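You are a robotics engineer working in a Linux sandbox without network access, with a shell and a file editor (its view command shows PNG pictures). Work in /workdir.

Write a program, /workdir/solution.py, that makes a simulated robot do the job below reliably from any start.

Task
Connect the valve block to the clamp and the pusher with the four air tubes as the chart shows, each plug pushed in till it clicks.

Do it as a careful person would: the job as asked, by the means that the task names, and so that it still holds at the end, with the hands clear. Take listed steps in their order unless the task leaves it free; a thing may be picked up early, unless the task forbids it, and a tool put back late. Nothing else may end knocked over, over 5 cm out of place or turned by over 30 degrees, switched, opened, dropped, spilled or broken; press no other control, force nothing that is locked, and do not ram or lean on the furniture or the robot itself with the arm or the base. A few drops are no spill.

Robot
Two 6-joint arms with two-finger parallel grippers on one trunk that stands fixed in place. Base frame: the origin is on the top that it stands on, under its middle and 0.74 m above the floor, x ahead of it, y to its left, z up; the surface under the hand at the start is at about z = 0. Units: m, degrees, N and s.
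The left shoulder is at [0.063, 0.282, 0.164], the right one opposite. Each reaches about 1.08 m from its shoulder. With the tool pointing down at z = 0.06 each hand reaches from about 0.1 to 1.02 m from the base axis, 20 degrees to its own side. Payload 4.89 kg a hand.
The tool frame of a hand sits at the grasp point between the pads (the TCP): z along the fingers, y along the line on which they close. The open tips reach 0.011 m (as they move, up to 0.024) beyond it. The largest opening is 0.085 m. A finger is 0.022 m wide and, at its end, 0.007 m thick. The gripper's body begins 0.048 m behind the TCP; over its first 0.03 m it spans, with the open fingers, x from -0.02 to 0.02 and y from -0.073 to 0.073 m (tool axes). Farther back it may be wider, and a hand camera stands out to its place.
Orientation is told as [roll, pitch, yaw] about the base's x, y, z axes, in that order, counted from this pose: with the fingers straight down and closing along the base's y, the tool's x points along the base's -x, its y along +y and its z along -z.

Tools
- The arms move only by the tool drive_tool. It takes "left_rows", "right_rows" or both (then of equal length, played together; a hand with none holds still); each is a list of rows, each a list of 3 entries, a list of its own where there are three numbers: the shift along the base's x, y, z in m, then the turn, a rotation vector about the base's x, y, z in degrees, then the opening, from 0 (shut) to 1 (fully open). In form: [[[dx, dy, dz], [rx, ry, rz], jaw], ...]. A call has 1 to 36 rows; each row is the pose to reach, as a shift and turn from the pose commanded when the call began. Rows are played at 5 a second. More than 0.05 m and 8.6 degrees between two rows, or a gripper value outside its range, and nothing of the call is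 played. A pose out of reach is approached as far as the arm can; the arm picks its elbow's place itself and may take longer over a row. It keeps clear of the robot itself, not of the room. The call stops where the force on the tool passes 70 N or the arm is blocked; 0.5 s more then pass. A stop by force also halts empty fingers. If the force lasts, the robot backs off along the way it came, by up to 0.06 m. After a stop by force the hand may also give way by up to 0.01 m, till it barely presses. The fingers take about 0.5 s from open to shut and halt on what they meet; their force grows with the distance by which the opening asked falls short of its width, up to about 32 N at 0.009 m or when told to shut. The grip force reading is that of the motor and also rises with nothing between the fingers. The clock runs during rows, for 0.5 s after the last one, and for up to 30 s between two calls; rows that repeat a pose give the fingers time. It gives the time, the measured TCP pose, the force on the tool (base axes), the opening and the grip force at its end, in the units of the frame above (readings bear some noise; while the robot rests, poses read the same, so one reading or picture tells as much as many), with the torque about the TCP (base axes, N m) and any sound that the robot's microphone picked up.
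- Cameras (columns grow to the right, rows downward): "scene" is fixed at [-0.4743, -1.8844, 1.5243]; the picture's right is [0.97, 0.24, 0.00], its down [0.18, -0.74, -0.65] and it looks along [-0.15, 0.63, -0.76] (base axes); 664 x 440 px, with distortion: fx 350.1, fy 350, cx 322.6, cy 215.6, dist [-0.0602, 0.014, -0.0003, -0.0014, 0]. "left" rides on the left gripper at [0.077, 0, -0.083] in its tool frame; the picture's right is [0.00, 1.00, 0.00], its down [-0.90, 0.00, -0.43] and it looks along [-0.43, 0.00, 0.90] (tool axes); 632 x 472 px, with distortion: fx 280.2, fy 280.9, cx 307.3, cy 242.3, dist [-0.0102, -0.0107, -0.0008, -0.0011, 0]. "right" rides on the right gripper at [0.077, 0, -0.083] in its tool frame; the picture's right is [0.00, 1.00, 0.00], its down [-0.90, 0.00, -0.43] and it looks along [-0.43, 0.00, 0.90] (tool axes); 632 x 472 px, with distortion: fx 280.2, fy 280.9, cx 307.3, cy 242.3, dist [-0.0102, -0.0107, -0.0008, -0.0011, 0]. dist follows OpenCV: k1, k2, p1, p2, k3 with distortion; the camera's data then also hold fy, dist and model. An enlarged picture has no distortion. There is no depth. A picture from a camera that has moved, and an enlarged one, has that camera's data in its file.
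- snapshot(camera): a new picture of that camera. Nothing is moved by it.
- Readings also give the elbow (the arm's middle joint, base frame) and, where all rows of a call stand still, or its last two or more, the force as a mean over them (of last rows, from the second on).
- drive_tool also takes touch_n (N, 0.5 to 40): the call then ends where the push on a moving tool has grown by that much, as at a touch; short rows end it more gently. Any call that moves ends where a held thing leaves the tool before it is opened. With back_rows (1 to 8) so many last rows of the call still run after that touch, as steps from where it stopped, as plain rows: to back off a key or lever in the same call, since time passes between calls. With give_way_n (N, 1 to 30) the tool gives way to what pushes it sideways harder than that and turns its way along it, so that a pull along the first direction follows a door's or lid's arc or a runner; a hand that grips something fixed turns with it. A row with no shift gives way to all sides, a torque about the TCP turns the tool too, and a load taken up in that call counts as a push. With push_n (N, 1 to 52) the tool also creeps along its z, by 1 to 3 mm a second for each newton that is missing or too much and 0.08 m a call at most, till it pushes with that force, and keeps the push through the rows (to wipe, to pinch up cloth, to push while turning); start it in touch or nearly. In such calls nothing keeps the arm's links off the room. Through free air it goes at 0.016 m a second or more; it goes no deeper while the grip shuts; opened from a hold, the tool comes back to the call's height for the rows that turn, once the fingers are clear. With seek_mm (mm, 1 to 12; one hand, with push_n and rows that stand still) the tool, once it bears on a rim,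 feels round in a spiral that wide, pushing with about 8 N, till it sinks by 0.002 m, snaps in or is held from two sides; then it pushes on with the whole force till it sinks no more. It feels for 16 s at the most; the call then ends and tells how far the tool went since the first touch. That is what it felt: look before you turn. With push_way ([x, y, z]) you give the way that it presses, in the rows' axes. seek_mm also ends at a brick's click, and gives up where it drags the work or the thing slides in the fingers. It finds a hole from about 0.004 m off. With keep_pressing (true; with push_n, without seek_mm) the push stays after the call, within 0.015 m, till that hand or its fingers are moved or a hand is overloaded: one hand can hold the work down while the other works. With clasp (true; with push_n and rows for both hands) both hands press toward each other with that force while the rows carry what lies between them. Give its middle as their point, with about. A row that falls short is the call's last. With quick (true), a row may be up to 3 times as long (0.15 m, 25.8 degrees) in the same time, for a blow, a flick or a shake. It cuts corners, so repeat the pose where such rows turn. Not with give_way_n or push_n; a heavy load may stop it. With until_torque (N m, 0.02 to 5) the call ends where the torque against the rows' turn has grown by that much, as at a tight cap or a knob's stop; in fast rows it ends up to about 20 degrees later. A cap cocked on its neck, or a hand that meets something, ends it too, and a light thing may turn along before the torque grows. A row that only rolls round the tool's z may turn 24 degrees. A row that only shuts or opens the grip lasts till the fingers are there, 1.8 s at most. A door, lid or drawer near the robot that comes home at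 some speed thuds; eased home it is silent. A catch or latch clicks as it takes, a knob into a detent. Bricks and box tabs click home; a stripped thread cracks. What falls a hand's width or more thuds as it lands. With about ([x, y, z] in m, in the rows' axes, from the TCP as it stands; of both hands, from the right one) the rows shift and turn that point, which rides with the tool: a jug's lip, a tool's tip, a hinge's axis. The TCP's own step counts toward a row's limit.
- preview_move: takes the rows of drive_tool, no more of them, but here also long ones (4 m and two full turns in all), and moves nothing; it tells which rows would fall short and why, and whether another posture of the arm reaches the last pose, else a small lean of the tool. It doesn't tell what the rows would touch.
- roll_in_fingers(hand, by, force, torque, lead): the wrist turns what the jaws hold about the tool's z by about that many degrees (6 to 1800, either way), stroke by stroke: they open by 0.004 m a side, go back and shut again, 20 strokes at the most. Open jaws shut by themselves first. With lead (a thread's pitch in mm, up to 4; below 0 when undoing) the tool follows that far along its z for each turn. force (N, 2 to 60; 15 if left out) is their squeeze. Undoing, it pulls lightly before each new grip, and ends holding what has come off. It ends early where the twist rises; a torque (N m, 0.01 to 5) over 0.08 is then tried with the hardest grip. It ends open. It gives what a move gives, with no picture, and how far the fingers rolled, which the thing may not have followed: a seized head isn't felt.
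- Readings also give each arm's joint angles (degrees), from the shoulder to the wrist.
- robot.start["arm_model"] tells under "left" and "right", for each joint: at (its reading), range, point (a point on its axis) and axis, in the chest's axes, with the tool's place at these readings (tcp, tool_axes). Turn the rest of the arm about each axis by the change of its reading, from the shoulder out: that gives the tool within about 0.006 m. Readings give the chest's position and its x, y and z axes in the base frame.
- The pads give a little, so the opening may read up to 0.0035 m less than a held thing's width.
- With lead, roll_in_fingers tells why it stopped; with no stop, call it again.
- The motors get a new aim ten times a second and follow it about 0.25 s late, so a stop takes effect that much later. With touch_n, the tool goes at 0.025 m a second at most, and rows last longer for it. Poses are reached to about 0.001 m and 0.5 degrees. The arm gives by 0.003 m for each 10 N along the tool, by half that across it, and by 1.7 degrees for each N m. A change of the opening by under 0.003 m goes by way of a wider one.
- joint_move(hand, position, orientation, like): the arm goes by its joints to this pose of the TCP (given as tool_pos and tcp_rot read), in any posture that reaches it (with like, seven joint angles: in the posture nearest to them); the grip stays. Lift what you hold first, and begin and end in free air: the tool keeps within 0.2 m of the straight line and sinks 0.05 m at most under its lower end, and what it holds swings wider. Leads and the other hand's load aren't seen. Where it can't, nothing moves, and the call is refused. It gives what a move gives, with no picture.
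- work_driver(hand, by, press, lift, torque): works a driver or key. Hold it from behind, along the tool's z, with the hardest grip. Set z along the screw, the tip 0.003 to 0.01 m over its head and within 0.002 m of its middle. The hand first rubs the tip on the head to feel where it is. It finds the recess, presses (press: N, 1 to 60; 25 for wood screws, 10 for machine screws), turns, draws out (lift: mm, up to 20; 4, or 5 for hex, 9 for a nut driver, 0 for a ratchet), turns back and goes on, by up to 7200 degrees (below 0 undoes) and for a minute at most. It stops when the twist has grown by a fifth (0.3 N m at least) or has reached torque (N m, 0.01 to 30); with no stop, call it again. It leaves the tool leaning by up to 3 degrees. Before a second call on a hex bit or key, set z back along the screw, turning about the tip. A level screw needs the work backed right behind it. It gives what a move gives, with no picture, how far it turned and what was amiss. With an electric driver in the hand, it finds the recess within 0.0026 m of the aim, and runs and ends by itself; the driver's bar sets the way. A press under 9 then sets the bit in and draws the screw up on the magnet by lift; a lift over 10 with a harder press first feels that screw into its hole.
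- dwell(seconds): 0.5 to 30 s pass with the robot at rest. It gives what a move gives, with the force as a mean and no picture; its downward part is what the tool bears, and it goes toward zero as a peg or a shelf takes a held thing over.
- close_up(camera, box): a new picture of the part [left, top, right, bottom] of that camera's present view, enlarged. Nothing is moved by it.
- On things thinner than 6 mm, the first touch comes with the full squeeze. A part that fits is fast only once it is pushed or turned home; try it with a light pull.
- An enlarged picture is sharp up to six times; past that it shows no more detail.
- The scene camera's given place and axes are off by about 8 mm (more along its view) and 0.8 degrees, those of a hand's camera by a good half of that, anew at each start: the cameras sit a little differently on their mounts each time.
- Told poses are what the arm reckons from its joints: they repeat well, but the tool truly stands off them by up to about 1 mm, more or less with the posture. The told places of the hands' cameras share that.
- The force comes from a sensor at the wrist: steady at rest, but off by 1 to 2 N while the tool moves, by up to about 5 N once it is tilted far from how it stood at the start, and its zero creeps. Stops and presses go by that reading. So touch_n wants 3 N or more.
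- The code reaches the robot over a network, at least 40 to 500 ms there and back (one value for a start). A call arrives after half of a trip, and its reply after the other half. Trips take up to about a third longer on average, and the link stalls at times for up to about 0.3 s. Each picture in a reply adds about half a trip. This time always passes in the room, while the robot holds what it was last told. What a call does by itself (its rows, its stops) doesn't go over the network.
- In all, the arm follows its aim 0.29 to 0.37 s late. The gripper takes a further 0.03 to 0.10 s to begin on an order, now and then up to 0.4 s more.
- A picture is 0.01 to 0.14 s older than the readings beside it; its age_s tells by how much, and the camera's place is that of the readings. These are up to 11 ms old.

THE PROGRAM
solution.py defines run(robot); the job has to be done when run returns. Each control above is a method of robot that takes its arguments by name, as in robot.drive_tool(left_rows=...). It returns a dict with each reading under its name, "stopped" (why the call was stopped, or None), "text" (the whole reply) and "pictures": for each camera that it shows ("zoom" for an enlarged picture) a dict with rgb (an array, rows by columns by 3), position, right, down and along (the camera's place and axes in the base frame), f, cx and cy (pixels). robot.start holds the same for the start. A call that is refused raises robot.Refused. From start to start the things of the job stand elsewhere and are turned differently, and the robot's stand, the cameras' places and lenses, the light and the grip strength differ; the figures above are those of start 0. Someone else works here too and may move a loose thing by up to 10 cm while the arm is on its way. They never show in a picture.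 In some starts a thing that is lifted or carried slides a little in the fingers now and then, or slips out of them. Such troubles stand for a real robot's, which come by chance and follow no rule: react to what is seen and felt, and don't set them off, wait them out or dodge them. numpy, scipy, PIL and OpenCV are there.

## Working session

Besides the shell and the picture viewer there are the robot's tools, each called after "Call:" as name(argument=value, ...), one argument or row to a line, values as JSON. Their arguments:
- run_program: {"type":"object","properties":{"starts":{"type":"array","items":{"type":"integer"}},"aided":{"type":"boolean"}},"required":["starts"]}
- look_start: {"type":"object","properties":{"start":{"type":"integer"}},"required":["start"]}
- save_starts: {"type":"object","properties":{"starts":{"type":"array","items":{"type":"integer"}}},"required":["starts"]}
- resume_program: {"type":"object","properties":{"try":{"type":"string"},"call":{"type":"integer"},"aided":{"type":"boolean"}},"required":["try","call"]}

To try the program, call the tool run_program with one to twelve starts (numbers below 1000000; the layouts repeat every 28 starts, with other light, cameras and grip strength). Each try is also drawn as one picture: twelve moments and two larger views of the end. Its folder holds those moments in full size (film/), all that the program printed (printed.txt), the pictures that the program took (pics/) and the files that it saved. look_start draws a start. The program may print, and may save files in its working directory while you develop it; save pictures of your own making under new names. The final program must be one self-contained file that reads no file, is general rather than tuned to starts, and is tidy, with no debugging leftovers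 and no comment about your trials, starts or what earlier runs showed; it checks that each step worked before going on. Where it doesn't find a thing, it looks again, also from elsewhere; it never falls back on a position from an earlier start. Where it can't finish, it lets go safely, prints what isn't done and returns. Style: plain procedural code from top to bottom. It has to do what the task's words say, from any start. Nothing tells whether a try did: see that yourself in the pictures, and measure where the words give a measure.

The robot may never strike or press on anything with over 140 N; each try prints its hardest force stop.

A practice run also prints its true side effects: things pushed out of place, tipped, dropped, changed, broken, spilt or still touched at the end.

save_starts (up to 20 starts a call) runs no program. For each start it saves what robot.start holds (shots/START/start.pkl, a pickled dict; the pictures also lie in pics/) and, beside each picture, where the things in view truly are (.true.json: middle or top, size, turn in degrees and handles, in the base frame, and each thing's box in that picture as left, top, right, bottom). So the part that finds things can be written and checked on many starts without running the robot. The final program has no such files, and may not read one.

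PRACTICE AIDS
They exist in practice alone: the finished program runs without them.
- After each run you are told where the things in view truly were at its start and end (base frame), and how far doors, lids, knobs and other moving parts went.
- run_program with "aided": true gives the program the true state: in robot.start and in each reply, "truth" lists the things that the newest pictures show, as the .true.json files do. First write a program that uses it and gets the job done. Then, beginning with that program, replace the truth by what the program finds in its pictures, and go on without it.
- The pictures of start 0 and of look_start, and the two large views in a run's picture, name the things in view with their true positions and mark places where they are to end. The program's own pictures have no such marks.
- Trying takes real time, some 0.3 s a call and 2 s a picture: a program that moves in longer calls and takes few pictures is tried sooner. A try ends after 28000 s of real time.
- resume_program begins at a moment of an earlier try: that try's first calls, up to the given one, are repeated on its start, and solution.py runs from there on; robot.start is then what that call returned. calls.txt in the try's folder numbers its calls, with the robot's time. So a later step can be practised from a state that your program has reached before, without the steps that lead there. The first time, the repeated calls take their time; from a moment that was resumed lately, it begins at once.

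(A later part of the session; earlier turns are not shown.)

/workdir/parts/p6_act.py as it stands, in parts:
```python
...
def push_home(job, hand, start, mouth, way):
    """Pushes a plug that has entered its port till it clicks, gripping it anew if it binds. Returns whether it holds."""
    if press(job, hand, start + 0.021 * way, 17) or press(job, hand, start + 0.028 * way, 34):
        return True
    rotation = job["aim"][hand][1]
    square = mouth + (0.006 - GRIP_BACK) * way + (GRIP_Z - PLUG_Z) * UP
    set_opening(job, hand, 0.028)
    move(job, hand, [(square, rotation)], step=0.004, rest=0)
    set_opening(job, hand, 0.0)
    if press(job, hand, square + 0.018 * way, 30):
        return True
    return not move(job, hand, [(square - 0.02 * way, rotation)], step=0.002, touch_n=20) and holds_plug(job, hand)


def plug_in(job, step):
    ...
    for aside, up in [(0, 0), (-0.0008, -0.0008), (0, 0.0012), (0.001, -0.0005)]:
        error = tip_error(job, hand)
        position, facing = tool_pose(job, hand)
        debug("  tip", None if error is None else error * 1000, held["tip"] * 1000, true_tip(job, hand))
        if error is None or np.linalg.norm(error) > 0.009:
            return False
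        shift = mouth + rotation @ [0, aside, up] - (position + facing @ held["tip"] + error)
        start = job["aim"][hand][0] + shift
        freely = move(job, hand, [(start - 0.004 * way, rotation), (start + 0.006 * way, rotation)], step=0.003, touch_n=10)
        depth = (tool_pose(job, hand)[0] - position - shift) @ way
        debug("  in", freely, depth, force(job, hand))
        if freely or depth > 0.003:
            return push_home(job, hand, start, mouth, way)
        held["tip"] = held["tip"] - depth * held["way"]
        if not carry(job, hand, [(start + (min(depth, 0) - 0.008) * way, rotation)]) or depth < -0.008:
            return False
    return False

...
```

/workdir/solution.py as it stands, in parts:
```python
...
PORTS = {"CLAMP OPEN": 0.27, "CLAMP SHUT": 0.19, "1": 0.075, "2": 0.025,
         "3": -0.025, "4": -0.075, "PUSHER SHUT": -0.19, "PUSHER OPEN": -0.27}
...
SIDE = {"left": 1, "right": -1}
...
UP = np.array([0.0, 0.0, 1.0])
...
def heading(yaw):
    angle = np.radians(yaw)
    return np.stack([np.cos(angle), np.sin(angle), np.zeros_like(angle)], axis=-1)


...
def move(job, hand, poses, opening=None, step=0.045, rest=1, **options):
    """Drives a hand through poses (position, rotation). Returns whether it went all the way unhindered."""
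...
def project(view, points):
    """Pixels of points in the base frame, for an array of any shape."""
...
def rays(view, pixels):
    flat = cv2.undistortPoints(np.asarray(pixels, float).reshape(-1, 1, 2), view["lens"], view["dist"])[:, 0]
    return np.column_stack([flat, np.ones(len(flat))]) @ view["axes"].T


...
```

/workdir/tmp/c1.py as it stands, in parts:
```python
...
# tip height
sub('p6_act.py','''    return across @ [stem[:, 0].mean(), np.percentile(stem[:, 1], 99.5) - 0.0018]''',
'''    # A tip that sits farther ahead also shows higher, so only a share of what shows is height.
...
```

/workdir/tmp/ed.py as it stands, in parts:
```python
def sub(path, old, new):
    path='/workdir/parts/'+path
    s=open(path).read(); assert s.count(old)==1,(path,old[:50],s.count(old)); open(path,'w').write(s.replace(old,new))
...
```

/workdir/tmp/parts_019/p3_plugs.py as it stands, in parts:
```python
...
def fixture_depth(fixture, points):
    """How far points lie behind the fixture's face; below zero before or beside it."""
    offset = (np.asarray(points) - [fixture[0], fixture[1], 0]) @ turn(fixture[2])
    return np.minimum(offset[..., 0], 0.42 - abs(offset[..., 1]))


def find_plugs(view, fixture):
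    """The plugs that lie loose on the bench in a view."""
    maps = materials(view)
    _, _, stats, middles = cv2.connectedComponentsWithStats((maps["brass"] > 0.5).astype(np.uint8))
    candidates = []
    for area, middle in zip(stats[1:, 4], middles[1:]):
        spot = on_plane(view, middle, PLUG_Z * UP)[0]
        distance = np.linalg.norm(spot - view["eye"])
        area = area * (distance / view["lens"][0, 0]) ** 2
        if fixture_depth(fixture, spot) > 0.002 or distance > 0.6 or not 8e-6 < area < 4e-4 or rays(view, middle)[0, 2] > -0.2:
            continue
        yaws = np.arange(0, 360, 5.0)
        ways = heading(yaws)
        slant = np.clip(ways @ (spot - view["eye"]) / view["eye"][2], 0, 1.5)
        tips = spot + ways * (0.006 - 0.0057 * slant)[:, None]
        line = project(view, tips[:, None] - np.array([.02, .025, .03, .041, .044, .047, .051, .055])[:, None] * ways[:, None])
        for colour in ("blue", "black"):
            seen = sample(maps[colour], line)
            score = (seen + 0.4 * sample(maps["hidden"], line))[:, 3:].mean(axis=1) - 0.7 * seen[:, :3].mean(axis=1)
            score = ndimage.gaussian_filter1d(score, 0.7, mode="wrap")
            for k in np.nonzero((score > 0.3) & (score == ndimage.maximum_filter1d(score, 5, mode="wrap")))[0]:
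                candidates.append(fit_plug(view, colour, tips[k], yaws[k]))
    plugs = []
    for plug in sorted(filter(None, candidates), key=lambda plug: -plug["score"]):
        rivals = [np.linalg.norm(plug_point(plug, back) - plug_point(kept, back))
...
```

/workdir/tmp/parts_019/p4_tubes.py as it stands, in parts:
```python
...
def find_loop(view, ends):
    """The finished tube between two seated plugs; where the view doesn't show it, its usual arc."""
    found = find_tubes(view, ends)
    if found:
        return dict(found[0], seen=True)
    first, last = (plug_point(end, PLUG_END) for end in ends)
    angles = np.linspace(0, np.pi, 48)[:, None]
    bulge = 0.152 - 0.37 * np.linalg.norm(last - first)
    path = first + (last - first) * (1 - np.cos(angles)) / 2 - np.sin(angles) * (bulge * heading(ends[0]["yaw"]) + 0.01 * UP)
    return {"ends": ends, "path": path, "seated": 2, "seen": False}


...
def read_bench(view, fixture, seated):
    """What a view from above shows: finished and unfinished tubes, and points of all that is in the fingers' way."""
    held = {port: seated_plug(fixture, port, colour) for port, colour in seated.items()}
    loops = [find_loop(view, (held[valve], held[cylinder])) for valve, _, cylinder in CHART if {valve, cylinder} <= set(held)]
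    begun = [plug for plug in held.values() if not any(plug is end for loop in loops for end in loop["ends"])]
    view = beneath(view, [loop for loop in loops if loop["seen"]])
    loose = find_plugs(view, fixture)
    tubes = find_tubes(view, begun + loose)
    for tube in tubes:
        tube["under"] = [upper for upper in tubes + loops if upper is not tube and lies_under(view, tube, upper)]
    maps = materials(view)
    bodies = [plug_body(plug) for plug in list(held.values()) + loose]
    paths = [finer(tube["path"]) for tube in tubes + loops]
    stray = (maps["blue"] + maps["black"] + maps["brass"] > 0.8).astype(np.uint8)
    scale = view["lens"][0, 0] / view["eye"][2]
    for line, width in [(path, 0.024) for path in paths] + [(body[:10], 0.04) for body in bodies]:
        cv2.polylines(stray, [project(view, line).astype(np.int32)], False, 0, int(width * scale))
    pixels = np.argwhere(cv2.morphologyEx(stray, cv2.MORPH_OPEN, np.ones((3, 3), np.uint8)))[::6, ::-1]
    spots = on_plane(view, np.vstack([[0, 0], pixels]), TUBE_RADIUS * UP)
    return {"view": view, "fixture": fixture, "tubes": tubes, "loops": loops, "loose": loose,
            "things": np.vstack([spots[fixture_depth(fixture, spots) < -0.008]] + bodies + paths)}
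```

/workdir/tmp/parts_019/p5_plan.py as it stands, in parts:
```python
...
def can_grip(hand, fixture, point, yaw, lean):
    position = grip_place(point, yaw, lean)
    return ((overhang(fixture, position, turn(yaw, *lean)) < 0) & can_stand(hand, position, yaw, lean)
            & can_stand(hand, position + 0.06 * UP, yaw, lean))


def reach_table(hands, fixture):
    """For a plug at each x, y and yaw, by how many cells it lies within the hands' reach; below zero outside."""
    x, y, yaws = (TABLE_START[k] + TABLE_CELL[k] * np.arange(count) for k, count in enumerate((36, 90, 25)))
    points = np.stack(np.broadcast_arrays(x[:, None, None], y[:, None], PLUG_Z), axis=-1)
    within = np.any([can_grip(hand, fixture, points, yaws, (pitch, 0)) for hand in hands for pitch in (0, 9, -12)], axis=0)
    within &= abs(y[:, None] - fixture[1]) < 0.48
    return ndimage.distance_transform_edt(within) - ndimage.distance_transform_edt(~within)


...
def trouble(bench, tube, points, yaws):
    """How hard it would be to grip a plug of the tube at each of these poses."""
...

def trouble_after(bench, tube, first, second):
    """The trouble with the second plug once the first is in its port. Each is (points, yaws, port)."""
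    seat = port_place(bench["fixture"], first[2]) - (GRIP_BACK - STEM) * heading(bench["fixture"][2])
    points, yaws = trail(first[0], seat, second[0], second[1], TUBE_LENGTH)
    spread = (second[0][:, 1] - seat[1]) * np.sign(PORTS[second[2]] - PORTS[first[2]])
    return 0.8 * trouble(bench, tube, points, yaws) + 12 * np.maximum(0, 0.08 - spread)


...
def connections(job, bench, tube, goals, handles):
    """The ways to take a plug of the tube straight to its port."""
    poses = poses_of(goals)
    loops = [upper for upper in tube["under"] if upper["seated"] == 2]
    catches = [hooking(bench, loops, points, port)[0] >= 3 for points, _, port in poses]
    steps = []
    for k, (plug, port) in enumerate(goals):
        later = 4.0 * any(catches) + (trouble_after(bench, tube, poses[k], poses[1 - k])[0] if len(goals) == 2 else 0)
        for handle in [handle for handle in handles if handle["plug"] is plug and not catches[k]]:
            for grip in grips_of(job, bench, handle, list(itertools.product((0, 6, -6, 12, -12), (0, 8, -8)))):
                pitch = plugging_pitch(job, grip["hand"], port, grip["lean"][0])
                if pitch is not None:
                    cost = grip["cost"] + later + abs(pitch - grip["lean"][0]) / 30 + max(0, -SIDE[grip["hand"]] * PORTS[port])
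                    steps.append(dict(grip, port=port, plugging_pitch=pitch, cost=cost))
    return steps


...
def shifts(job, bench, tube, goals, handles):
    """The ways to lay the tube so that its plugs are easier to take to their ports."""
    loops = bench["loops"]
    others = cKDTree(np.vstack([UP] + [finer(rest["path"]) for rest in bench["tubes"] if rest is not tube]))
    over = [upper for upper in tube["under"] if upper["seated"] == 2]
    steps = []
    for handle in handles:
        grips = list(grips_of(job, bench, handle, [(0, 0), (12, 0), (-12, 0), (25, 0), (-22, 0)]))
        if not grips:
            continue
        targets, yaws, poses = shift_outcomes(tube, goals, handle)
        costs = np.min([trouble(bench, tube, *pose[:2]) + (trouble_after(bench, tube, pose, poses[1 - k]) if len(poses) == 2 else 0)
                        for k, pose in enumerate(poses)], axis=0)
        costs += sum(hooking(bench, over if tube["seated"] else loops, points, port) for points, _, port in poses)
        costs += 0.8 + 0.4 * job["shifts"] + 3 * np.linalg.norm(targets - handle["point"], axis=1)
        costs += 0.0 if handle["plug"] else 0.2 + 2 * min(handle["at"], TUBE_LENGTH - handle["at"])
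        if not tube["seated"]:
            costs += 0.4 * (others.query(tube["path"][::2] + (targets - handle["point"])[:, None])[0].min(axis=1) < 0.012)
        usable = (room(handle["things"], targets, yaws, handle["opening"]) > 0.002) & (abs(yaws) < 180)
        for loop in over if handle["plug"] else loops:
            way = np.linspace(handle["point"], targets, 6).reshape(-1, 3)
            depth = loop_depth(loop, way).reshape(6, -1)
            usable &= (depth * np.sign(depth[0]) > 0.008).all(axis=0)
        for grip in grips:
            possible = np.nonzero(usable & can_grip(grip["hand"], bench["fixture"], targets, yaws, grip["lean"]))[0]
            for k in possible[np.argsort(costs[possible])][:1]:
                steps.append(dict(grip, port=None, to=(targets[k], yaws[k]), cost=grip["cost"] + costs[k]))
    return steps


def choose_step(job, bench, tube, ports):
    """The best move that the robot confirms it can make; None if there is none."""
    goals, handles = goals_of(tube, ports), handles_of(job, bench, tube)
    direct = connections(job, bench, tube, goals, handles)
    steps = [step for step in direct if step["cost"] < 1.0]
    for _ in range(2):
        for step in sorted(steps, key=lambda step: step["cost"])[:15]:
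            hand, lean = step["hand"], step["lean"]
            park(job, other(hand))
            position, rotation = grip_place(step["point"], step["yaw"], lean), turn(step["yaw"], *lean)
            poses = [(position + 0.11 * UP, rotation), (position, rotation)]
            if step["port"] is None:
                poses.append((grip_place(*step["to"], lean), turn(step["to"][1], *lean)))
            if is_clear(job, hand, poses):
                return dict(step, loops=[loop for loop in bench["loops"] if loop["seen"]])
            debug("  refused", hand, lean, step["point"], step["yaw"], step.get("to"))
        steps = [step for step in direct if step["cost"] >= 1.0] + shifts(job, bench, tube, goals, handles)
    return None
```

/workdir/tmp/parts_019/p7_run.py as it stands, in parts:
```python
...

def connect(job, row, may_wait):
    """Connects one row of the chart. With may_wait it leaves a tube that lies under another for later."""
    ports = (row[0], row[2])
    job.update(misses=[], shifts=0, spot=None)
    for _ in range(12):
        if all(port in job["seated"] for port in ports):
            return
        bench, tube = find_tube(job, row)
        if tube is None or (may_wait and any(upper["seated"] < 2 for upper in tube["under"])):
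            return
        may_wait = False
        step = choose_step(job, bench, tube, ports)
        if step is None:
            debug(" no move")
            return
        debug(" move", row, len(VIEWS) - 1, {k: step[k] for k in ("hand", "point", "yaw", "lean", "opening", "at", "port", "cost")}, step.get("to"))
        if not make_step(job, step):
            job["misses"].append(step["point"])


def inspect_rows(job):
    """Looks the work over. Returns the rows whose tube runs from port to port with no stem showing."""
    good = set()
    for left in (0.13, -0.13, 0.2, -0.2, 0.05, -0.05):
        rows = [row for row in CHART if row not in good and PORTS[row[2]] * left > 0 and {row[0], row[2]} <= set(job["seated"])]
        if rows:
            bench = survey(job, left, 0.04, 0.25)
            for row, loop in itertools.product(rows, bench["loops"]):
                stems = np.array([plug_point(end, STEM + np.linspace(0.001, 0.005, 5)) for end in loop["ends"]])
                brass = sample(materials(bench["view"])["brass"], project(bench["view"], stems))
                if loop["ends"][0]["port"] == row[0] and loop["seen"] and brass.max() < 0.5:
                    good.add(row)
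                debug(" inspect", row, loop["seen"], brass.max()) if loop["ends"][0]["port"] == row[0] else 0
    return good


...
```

```bash
cd /workdir && cat > tmp/c2.py <<'E'
from ed import *
sub('p3_plugs.py','''        if fixture_depth(fixture, spot) > 0.002 or distance > 0.6 or not 8e-6 < area < 4e-4 or rays(view, middle)[0, 2] > -0.2:
            continue
''','''        on_bench = fixture_depth(fixture, spot) < 0.002 and distance < 0.6 and rays(view, middle)[0, 2] < -0.2
        if not on_bench or not 8e-6 < area < 4e-4:
            continue
''')
sub('p3_plugs.py','''        line = project(view, tips[:, None] - np.array([.02, .025, .03, .041, .044, .047, .051, .055])[:, None] * ways[:, None])
''','''        backs = np.array([0.02, 0.025, 0.03, 0.041, 0.044, 0.047, 0.051, 0.055])
        line = project(view, tips[:, None] - backs[:, None] * ways[:, None])
''')
sub('p4_tubes.py','''    bulge = 0.152 - 0.37 * np.linalg.norm(last - first)
    path = first + (last - first) * (1 - np.cos(angles)) / 2 - np.sin(angles) * (bulge * heading(ends[0]["yaw"]) + 0.01 * UP)
''','''    bulge = (0.152 - 0.37 * np.linalg.norm(last - first)) * heading(ends[0]["yaw"]) + 0.01 * UP
    path = first + (last - first) * (1 - np.cos(angles)) / 2 - np.sin(angles) * bulge
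''')
sub('p4_tubes.py','''    loops = [find_loop(view, (held[valve], held[cylinder])) for valve, _, cylinder in CHART if {valve, cylinder} <= set(held)]
''','''    loops = [find_loop(view, (held[valve], held[cylinder]))
             for valve, _, cylinder in CHART if valve in held and cylinder in held]
''')
sub('p5_plan.py','''    within = np.any([can_grip(hand, fixture, points, yaws, (pitch, 0)) for hand in hands for pitch in (0, 9, -12)], axis=0)
''','''    within = np.any([can_grip(hand, fixture, points, yaws, (pitch, 0))
                     for hand in hands for pitch in (0, 9, -12)], axis=0)
''')
sub('p5_plan.py','''                    cost = grip["cost"] + later + abs(pitch - grip["lean"][0]) / 30 + max(0, -SIDE[grip["hand"]] * PORTS[port])
''','''                    crossing = max(0, -SIDE[grip["hand"]] * PORTS[port])
                    cost = grip["cost"] + later + crossing + abs(pitch - grip["lean"][0]) / 30
''')
sub('p5_plan.py','''        costs = np.min([trouble(bench, tube, *pose[:2]) + (trouble_after(bench, tube, pose, poses[1 - k]) if len(poses) == 2 else 0)
                        for k, pose in enumerate(poses)], axis=0)
''','''        costs = np.min([trouble(bench, tube, *pose[:2]) + trouble_after(bench, tube, poses, k)
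                        for k, pose in enumerate(poses)], axis=0)
''')
sub('p5_plan.py','''def trouble_after(bench, tube, first, second):
    """The trouble with the second plug once the first is in its port. Each is (points, yaws, port)."""
''','''def trouble_after(bench, tube, poses, k):
    """The trouble with a tube's other loose plug once plug k is in its port. Each pose is (points, yaws, port)."""
    if len(poses) == 1:
        return np.zeros(1)
    first, second = poses[k], poses[1 - k]
''')
sub('p5_plan.py','''(trouble_after(bench, tube, poses[k], poses[1 - k])[0] if len(goals) == 2 else 0)''','''trouble_after(bench, tube, poses, k)[0]''')
sub('p5_plan.py','''            costs += 0.4 * (others.query(tube["path"][::2] + (targets - handle["point"])[:, None])[0].min(axis=1) < 0.012)
''','''            laid = tube["path"][::2] + (targets - handle["point"])[:, None]
            costs += 0.4 * (others.query(laid)[0].min(axis=1) < 0.012)
''')
sub('p6_act.py','''"""Pushes a plug that has entered its port till it clicks, gripping it anew if it binds. Returns whether it holds."""''',
'''"""Pushes an entered plug till it clicks, gripping it anew if it binds. Returns whether the port holds it."""''')
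sub('p6_act.py','''        freely = move(job, hand, [(start - 0.004 * way, rotation), (start + 0.006 * way, rotation)], step=0.003, touch_n=10)
''','''        entry = [(start - 0.004 * way, rotation), (start + 0.006 * way, rotation)]
        freely = move(job, hand, entry, step=0.003, touch_n=10)
''')
sub('p7_run.py','''        rows = [row for row in CHART if row not in good and PORTS[row[2]] * left > 0 and {row[0], row[2]} <= set(job["seated"])]
''','''        rows = [row for row in CHART if row not in good and is_plugged(job, row) and PORTS[row[2]] * left > 0]
''')
sub('p7_run.py','''def connect(job, row, may_wait):''','''def is_plugged(job, row):
    return row[0] in job["seated"] and row[2] in job["seated"]


def connect(job, row, may_wait):''')
sub('p7_run.py','''    ports = (row[0], row[2])
    job.update''','''    job.update''')
sub('p7_run.py','''        if all(port in job["seated"] for port in ports):''','''        if is_plugged(job, row):''')
sub('p7_run.py','''choose_step(job, bench, tube, ports)''','''choose_step(job, bench, tube, (row[0], row[2]))''')
E
PYTHONPATH=tmp python3 tmp/c2.py && python3 final.py && python3 -c "import sys;sys.path.insert(0,'.');import solution" && sed -n '880,1180p' solution.py
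```

```text
1186 lines
            usable &= (depth * np.sign(depth[0]) > 0.008).all(axis=0)
        for grip in grips:
            possible = np.nonzero(usable & can_grip(grip["hand"], bench["fixture"], targets, yaws, grip["lean"]))[0]
            for k in possible[np.argsort(costs[possible])][:1]:
                steps.append(dict(grip, port=None, to=(targets[k], yaws[k]), cost=grip["cost"] + costs[k]))
    return steps


def choose_step(job, bench, tube, ports):
    """The best move that the robot confirms it can make; None if there is none."""
    goals, handles = goals_of(tube, ports), handles_of(job, bench, tube)
    direct = connections(job, bench, tube, goals, handles)
    steps = [step for step in direct if step["cost"] < 1.0]
    for _ in range(2):
        for step in sorted(steps, key=lambda step: step["cost"])[:15]:
            hand, lean = step["hand"], step["lean"]
            park(job, other(hand))
            position, rotation = grip_place(step["point"], step["yaw"], lean), turn(step["yaw"], *lean)
            poses = [(position + 0.11 * UP, rotation), (position, rotation)]
            if step["port"] is None:
                poses.append((grip_place(*step["to"], lean), turn(step["to"][1], *lean)))
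            if is_clear(job, hand, poses):
                return dict(step, loops=[loop for loop in bench["loops"] if loop["seen"]])
        steps = [step for step in direct if step["cost"] >= 1.0] + shifts(job, bench, tube, goals, handles)
    return None


# ---------------------------------------------------------------- handling the plugs

def rise(job, hand):
    position, rotation = job["aim"][hand]
    move(job, hand, [([position[0], position[1], max(position[2], 0.14)], rotation)], step=0.03, rest=0)


def let_go(job, hand):
    set_opening(job, hand, gap(job, hand) + 0.012)
    rise(job, hand)


def holds_plug(job, hand):
    return 0.0135 < gap(job, hand) < 0.019


def take(job, step):
    """Grips the plug or the tube that a move begins with. Returns whether it is in the fingers."""
    hand, point, yaw, lean, plug = (step[key] for key in ("hand", "point", "yaw", "lean", "plug"))
    position = grip_place(point, yaw, lean)
    if not travel(job, hand, [position[0], position[1], HOVER_Z], turn(yaw, *lean), step["opening"]):
        return False
    if plug is not None:
        view = beneath(look(job, hand), step["loops"])
        seen = [p for p in find_plugs(view, job["fixture"][hand]) if p["colour"] == plug["colour"]
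                and np.linalg.norm(p["tip"] - plug["tip"]) < 0.011 and abs(wrap(p["yaw"] - yaw)) < 20]
        if not seen:
            return False
        point, yaw = plug_point(seen[0], GRIP_BACK), seen[0]["yaw"]
    position, rotation = grip_place(point, yaw, lean), turn(yaw, *lean)
    move(job, hand, [([position[0], position[1], 0.06], rotation)], rest=0)
    move(job, hand, [(position, rotation)], step=0.02, touch_n=6)
    if not arrived(job, hand, position, 0.003):
        return False
    set_opening(job, hand, 0.0 if plug is not None else 0.001)
    job["held"] = {"way": heading(yaw) @ rotation, "tip": (point + GRIP_BACK * heading(yaw) - position) @ rotation}
    return holds_plug(job, hand) if plug is not None else 0.003 < gap(job, hand) < 0.009


def carry(job, hand, poses):
    """Moves what a hand holds. Returns whether it got there freely and is still in the fingers."""
    width = gap(job, hand)
    freely = move(job, hand, poses, step=0.025)
    return freely and gap(job, hand) > width - 0.003


def set_down(job, hand, point, yaw, lean, height):
    """Lays what a hand holds on the bench and lets go."""
    here, facing = job["aim"][hand]
    position, rotation = grip_place(point, yaw, lean), turn(yaw, *lean)
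    if carry(job, hand, [([here[0], here[1], height], facing), ([position[0], position[1], height], rotation)]):
        move(job, hand, [(position + 0.001 * UP, rotation)], step=0.02, touch_n=5)
    let_go(job, hand)


def tip_error(job, hand):
    """How far the held plug's tip shows from where it should be (aside, up); None if it doesn't show."""
    position, rotation = tool_pose(job, hand)
    tip, way = position + rotation @ job["held"]["tip"], rotation @ job["held"]["way"]
    across = np.column_stack([rotation[:, 1], np.cross(way, rotation[:, 1])])
    view = look(job, hand, [227, 270, 387, 410])
    pixels = np.argwhere(np.ones(view["rgb"].shape[:2]))[:, ::-1]
    offset = ((on_plane(view, pixels, tip, way) - tip) @ across).reshape(view["rgb"].shape[:2] + (2,))
    brass = cv2.GaussianBlur(colours(view)["brass"], (0, 0), 1.5) * (abs(offset) < [0.006, 0.016]).all(axis=2)
    _, labels, stats, _ = cv2.connectedComponentsWithStats((brass > max(0.1, 0.5 * brass.max())).astype(np.uint8))
    if len(stats) < 2 or stats[1:, 4].max() < 150:
        return None
    stem = offset[labels == 1 + np.argmax(stats[1:, 4])]
    # A tip that sits farther ahead also shows higher, so only a share of what shows is height.
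    return across @ [stem[:, 0].mean(), 0.75 * (np.percentile(stem[:, 1], 99.5) - 0.0015)]


def press(job, hand, target, strength):
    """Pushes the held plug toward a place, up to a force, and eases off. Returns whether it has clicked."""
    rotation = job["aim"][hand][1]
    if holds_plug(job, hand) and move(job, hand, [(target, rotation)], step=0.034 / strength, rest=2, touch_n=strength):
        move(job, hand, [(tool_pose(job, hand)[0], rotation)], step=0.004, rest=0)
    return job["clicked"]


def push_home(job, hand, start, mouth, way):
    """Pushes an entered plug till it clicks, gripping it anew if it binds. Returns whether the port holds it."""
    if press(job, hand, start + 0.021 * way, 17) or press(job, hand, start + 0.028 * way, 34):
        return True
    rotation = job["aim"][hand][1]
    square = mouth + (0.006 - GRIP_BACK) * way + (GRIP_Z - PLUG_Z) * UP
    set_opening(job, hand, 0.028)
    move(job, hand, [(square, rotation)], step=0.004, rest=0)
    set_opening(job, hand, 0.0)
    if press(job, hand, square + 0.018 * way, 30):
        return True
    return not move(job, hand, [(square - 0.02 * way, rotation)], step=0.002, touch_n=20) and holds_plug(job, hand)


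def plug_in(job, step):
    """Brings the held plug to its port and pushes it in till it clicks. Returns whether it did."""
    hand, held = step["hand"], job["held"]
    fixture = job["fixture"][hand]
    mouth, way = port_place(fixture, step["port"]), heading(fixture[2])
    rotation = turn(fixture[2], step["plugging_pitch"])
    here, facing = job["aim"][hand]
    ready = mouth - rotation @ held["tip"] - 0.012 * way
    above = ready - 0.012 * way
    height = HIGH_CARRY_Z if passes_raised(step["things"], here, above) else PORT_CARRY_Z
    if not carry(job, hand, [([here[0], here[1], height], facing), ([above[0], above[1], height], rotation),
                             (ready, rotation)]):
        return False
    job["clicked"] = False
    for aside, up in [(0, 0), (-0.0008, -0.0008), (0, 0.0012), (0.001, -0.0005)]:
        error = tip_error(job, hand)
        position, facing = tool_pose(job, hand)
        if error is None or np.linalg.norm(error) > 0.009:
            return False
        shift = mouth + rotation @ [0, aside, up] - (position + facing @ held["tip"] + error)
        start = job["aim"][hand][0] + shift
        entry = [(start - 0.004 * way, rotation), (start + 0.006 * way, rotation)]
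        freely = move(job, hand, entry, step=0.003, touch_n=10)
        depth = (tool_pose(job, hand)[0] - position - shift) @ way
        if freely or depth > 0.003:
            return push_home(job, hand, start, mouth, way)
        held["tip"] = held["tip"] - depth * held["way"]
        if not carry(job, hand, [(start + (min(depth, 0) - 0.008) * way, rotation)]) or depth < -0.008:
            return False
    return False


def make_step(job, step):
    """Carries out a move. The hand ends empty and up. Returns whether it went as planned."""
    hand = job["hand"] = step["hand"]
    job["spot"] = step["point"]
    if not take(job, step):
        if gap(job, hand) < step["opening"] - 0.003:
            set_opening(job, hand, step["opening"])
        rise(job, hand)
        return False
    if step["port"] is None:
        job["shifts"] += 1
        job["spot"] = step["to"][0]
        high = step["plug"] and passes_raised(step["things"], step["point"], step["to"][0])
        set_down(job, hand, *step["to"], step["lean"], HIGH_CARRY_Z if high else DRAG_Z)
        return True
    if plug_in(job, step):
        job["seated"][step["port"]] = step["plug"]["colour"]
        let_go(job, hand)
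        return True
    if gap(job, hand) > 0.003:
        set_down(job, hand, step["point"], step["yaw"], step["lean"], HIGH_CARRY_Z)
    else:
        let_go(job, hand)
    return False


# ---------------------------------------------------------------- the job

def learn_fixture(job):
    """Finds the ports and fits both hand cameras to them. Returns whether at least one hand can work."""
    for _ in range(2):
        for hand in ("right", "left"):
            if hand not in job["fixture"]:
                fixture = next(iter(job["fixture"].values()), None)
                if fixture is None:
                    fixture = search_fixture(job, hand)
                if fixture is not None:
                    calibrate(job, hand, fixture)
    if job["fixture"]:
        job["hand"], fixture = next(iter(job["fixture"].items()))
        job["reach"] = reach_table(job["fixture"], fixture)
    return bool(job["fixture"])


def survey(job, left, back, height):
    """Looks down on the bench from a place before the fixture."""
    y = np.clip(job["fixture"][job["hand"]][1] + left, -0.4, 0.32)
    if SIDE[job["hand"]] * y < -0.22 and other(job["hand"]) in job["fixture"]:
        job["hand"] = other(job["hand"])
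    fixture = job["fixture"][job["hand"]]
    travel(job, job["hand"], [fixture[0] - back, y, height], turn(0, 24), FULL_GAP)
    return dict(read_bench(look(job, job["hand"]), fixture, job["seated"]), reach=job["reach"])


def pick_tube(job, bench, row, sure):
    """The tube for a row: the one begun or last handled, else the outermost of its colour on the row's side."""
    valve, colour, cylinder = row
    begun = {valve, cylinder} & set(job["seated"])
    alike = [tube for tube in bench["tubes"] if tube["ends"][0]["colour"] == colour]
    tubes = [tube for tube in alike if {end["port"] for end in tube["ends"] if "port" in end} == begun]
    for tube in tubes:
        if begun or (job["spot"] is not None and np.linalg.norm(tube["path"] - job["spot"], axis=1).min() < 0.035):
            return tube
    side = np.sign(PORTS[cylinder])
    tube = max(tubes, key=lambda tube: side * tube["path"][:, 1].mean(), default=None)
    unpaired = [plug for plug in bench["loose"] if plug["colour"] == colour
                and not any(plug is end for pair in alike for end in pair["ends"])]
    if tube is not None and sure and any(side * (plug["tip"][1] - tube["path"][:, 1].mean()) > 0 for plug in unpaired):
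        return None
    return tube


def find_tube(job, row):
    """Finds the tube for a row of the chart, looking from several places. Returns (bench, tube)."""
    side = np.sign(PORTS[row[2]])
    first = 0.18 * side
    if job["spot"] is not None:
        first = (job["spot"][1] - job["fixture"][job["hand"]][1] + (PORTS[row[0]] + PORTS[row[2]]) / 2) / 2
    places = [(first, 0.03, 0.27), (first - 0.12 * side, 0.07, 0.27), (first + 0.12 * side, 0.0, 0.31),
              (first - 0.04 * side, 0.1, 0.2), (-0.15 * side, 0.03, 0.3), (0.0, 0.0, 0.3), (0.3 * side, 0.06, 0.24)]
    for count, place in enumerate(places):
        bench = survey(job, *place)
        tube = pick_tube(job, bench, row, sure=count < 3)
        if tube is not None:
            return bench, tube
    return None, None


def is_plugged(job, row):
    return row[0] in job["seated"] and row[2] in job["seated"]


def connect(job, row, may_wait):
    """Connects one row of the chart. With may_wait it leaves a tube that lies under another for later."""
    job.update(misses=[], shifts=0, spot=None)
    for _ in range(12):
        if is_plugged(job, row):
            return
        bench, tube = find_tube(job, row)
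        if tube is None or (may_wait and any(upper["seated"] < 2 for upper in tube["under"])):
            return
        may_wait = False
        step = choose_step(job, bench, tube, (row[0], row[2]))
        if step is None:
            return
        if not make_step(job, step):
            job["misses"].append(step["point"])


def inspect_rows(job):
    """Looks the work over. Returns the rows whose tube runs from port to port with no stem showing."""
    good = set()
    for left in (0.13, -0.13, 0.2, -0.2, 0.05, -0.05):
        rows = [row for row in CHART if row not in good and is_plugged(job, row) and PORTS[row[2]] * left > 0]
        if rows:
            bench = survey(job, left, 0.04, 0.25)
            for row, loop in itertools.product(rows, bench["loops"]):
                stems = np.array([plug_point(end, STEM + np.linspace(0.001, 0.005, 5)) for end in loop["ends"]])
                brass = sample(materials(bench["view"])["brass"], project(bench["view"], stems))
                if loop["ends"][0]["port"] == row[0] and loop["seen"] and brass.max() < 0.5:
                    good.add(row)
    return good


def clear_away(job):
    """Puts down whatever a hand still holds and takes both hands out of the way."""
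    for hand in sorted(HANDS, key=lambda hand: job["aim"][hand][0][2]):
        if job["jaw"][hand] < 0.05:
            position, rotation = job["aim"][hand]
            move(job, hand, [([position[0], position[1], GRIP_Z], rotation)], step=0.02, touch_n=4)
            let_go(job, hand)
        park(job, hand)


def run(robot):
    job = {"robot": robot, "readings": {}, "clicked": False, "jaw": {hand: 1.0 for hand in HANDS},
           "mount": {hand: np.zeros(6) for hand in HANDS}, "fixture": {}, "seated": {}}
    take_reply(job, robot.start)
    job["aim"] = {hand: tool_pose(job, hand) for hand in HANDS}
    good = set()
    try:
        if learn_fixture(job):
            for may_wait in (True, True, False, False):
                for row in reversed(CHART):
                    connect(job, row, may_wait)
            good = inspect_rows(job)
        else:
            print("The ports were not found.")
```

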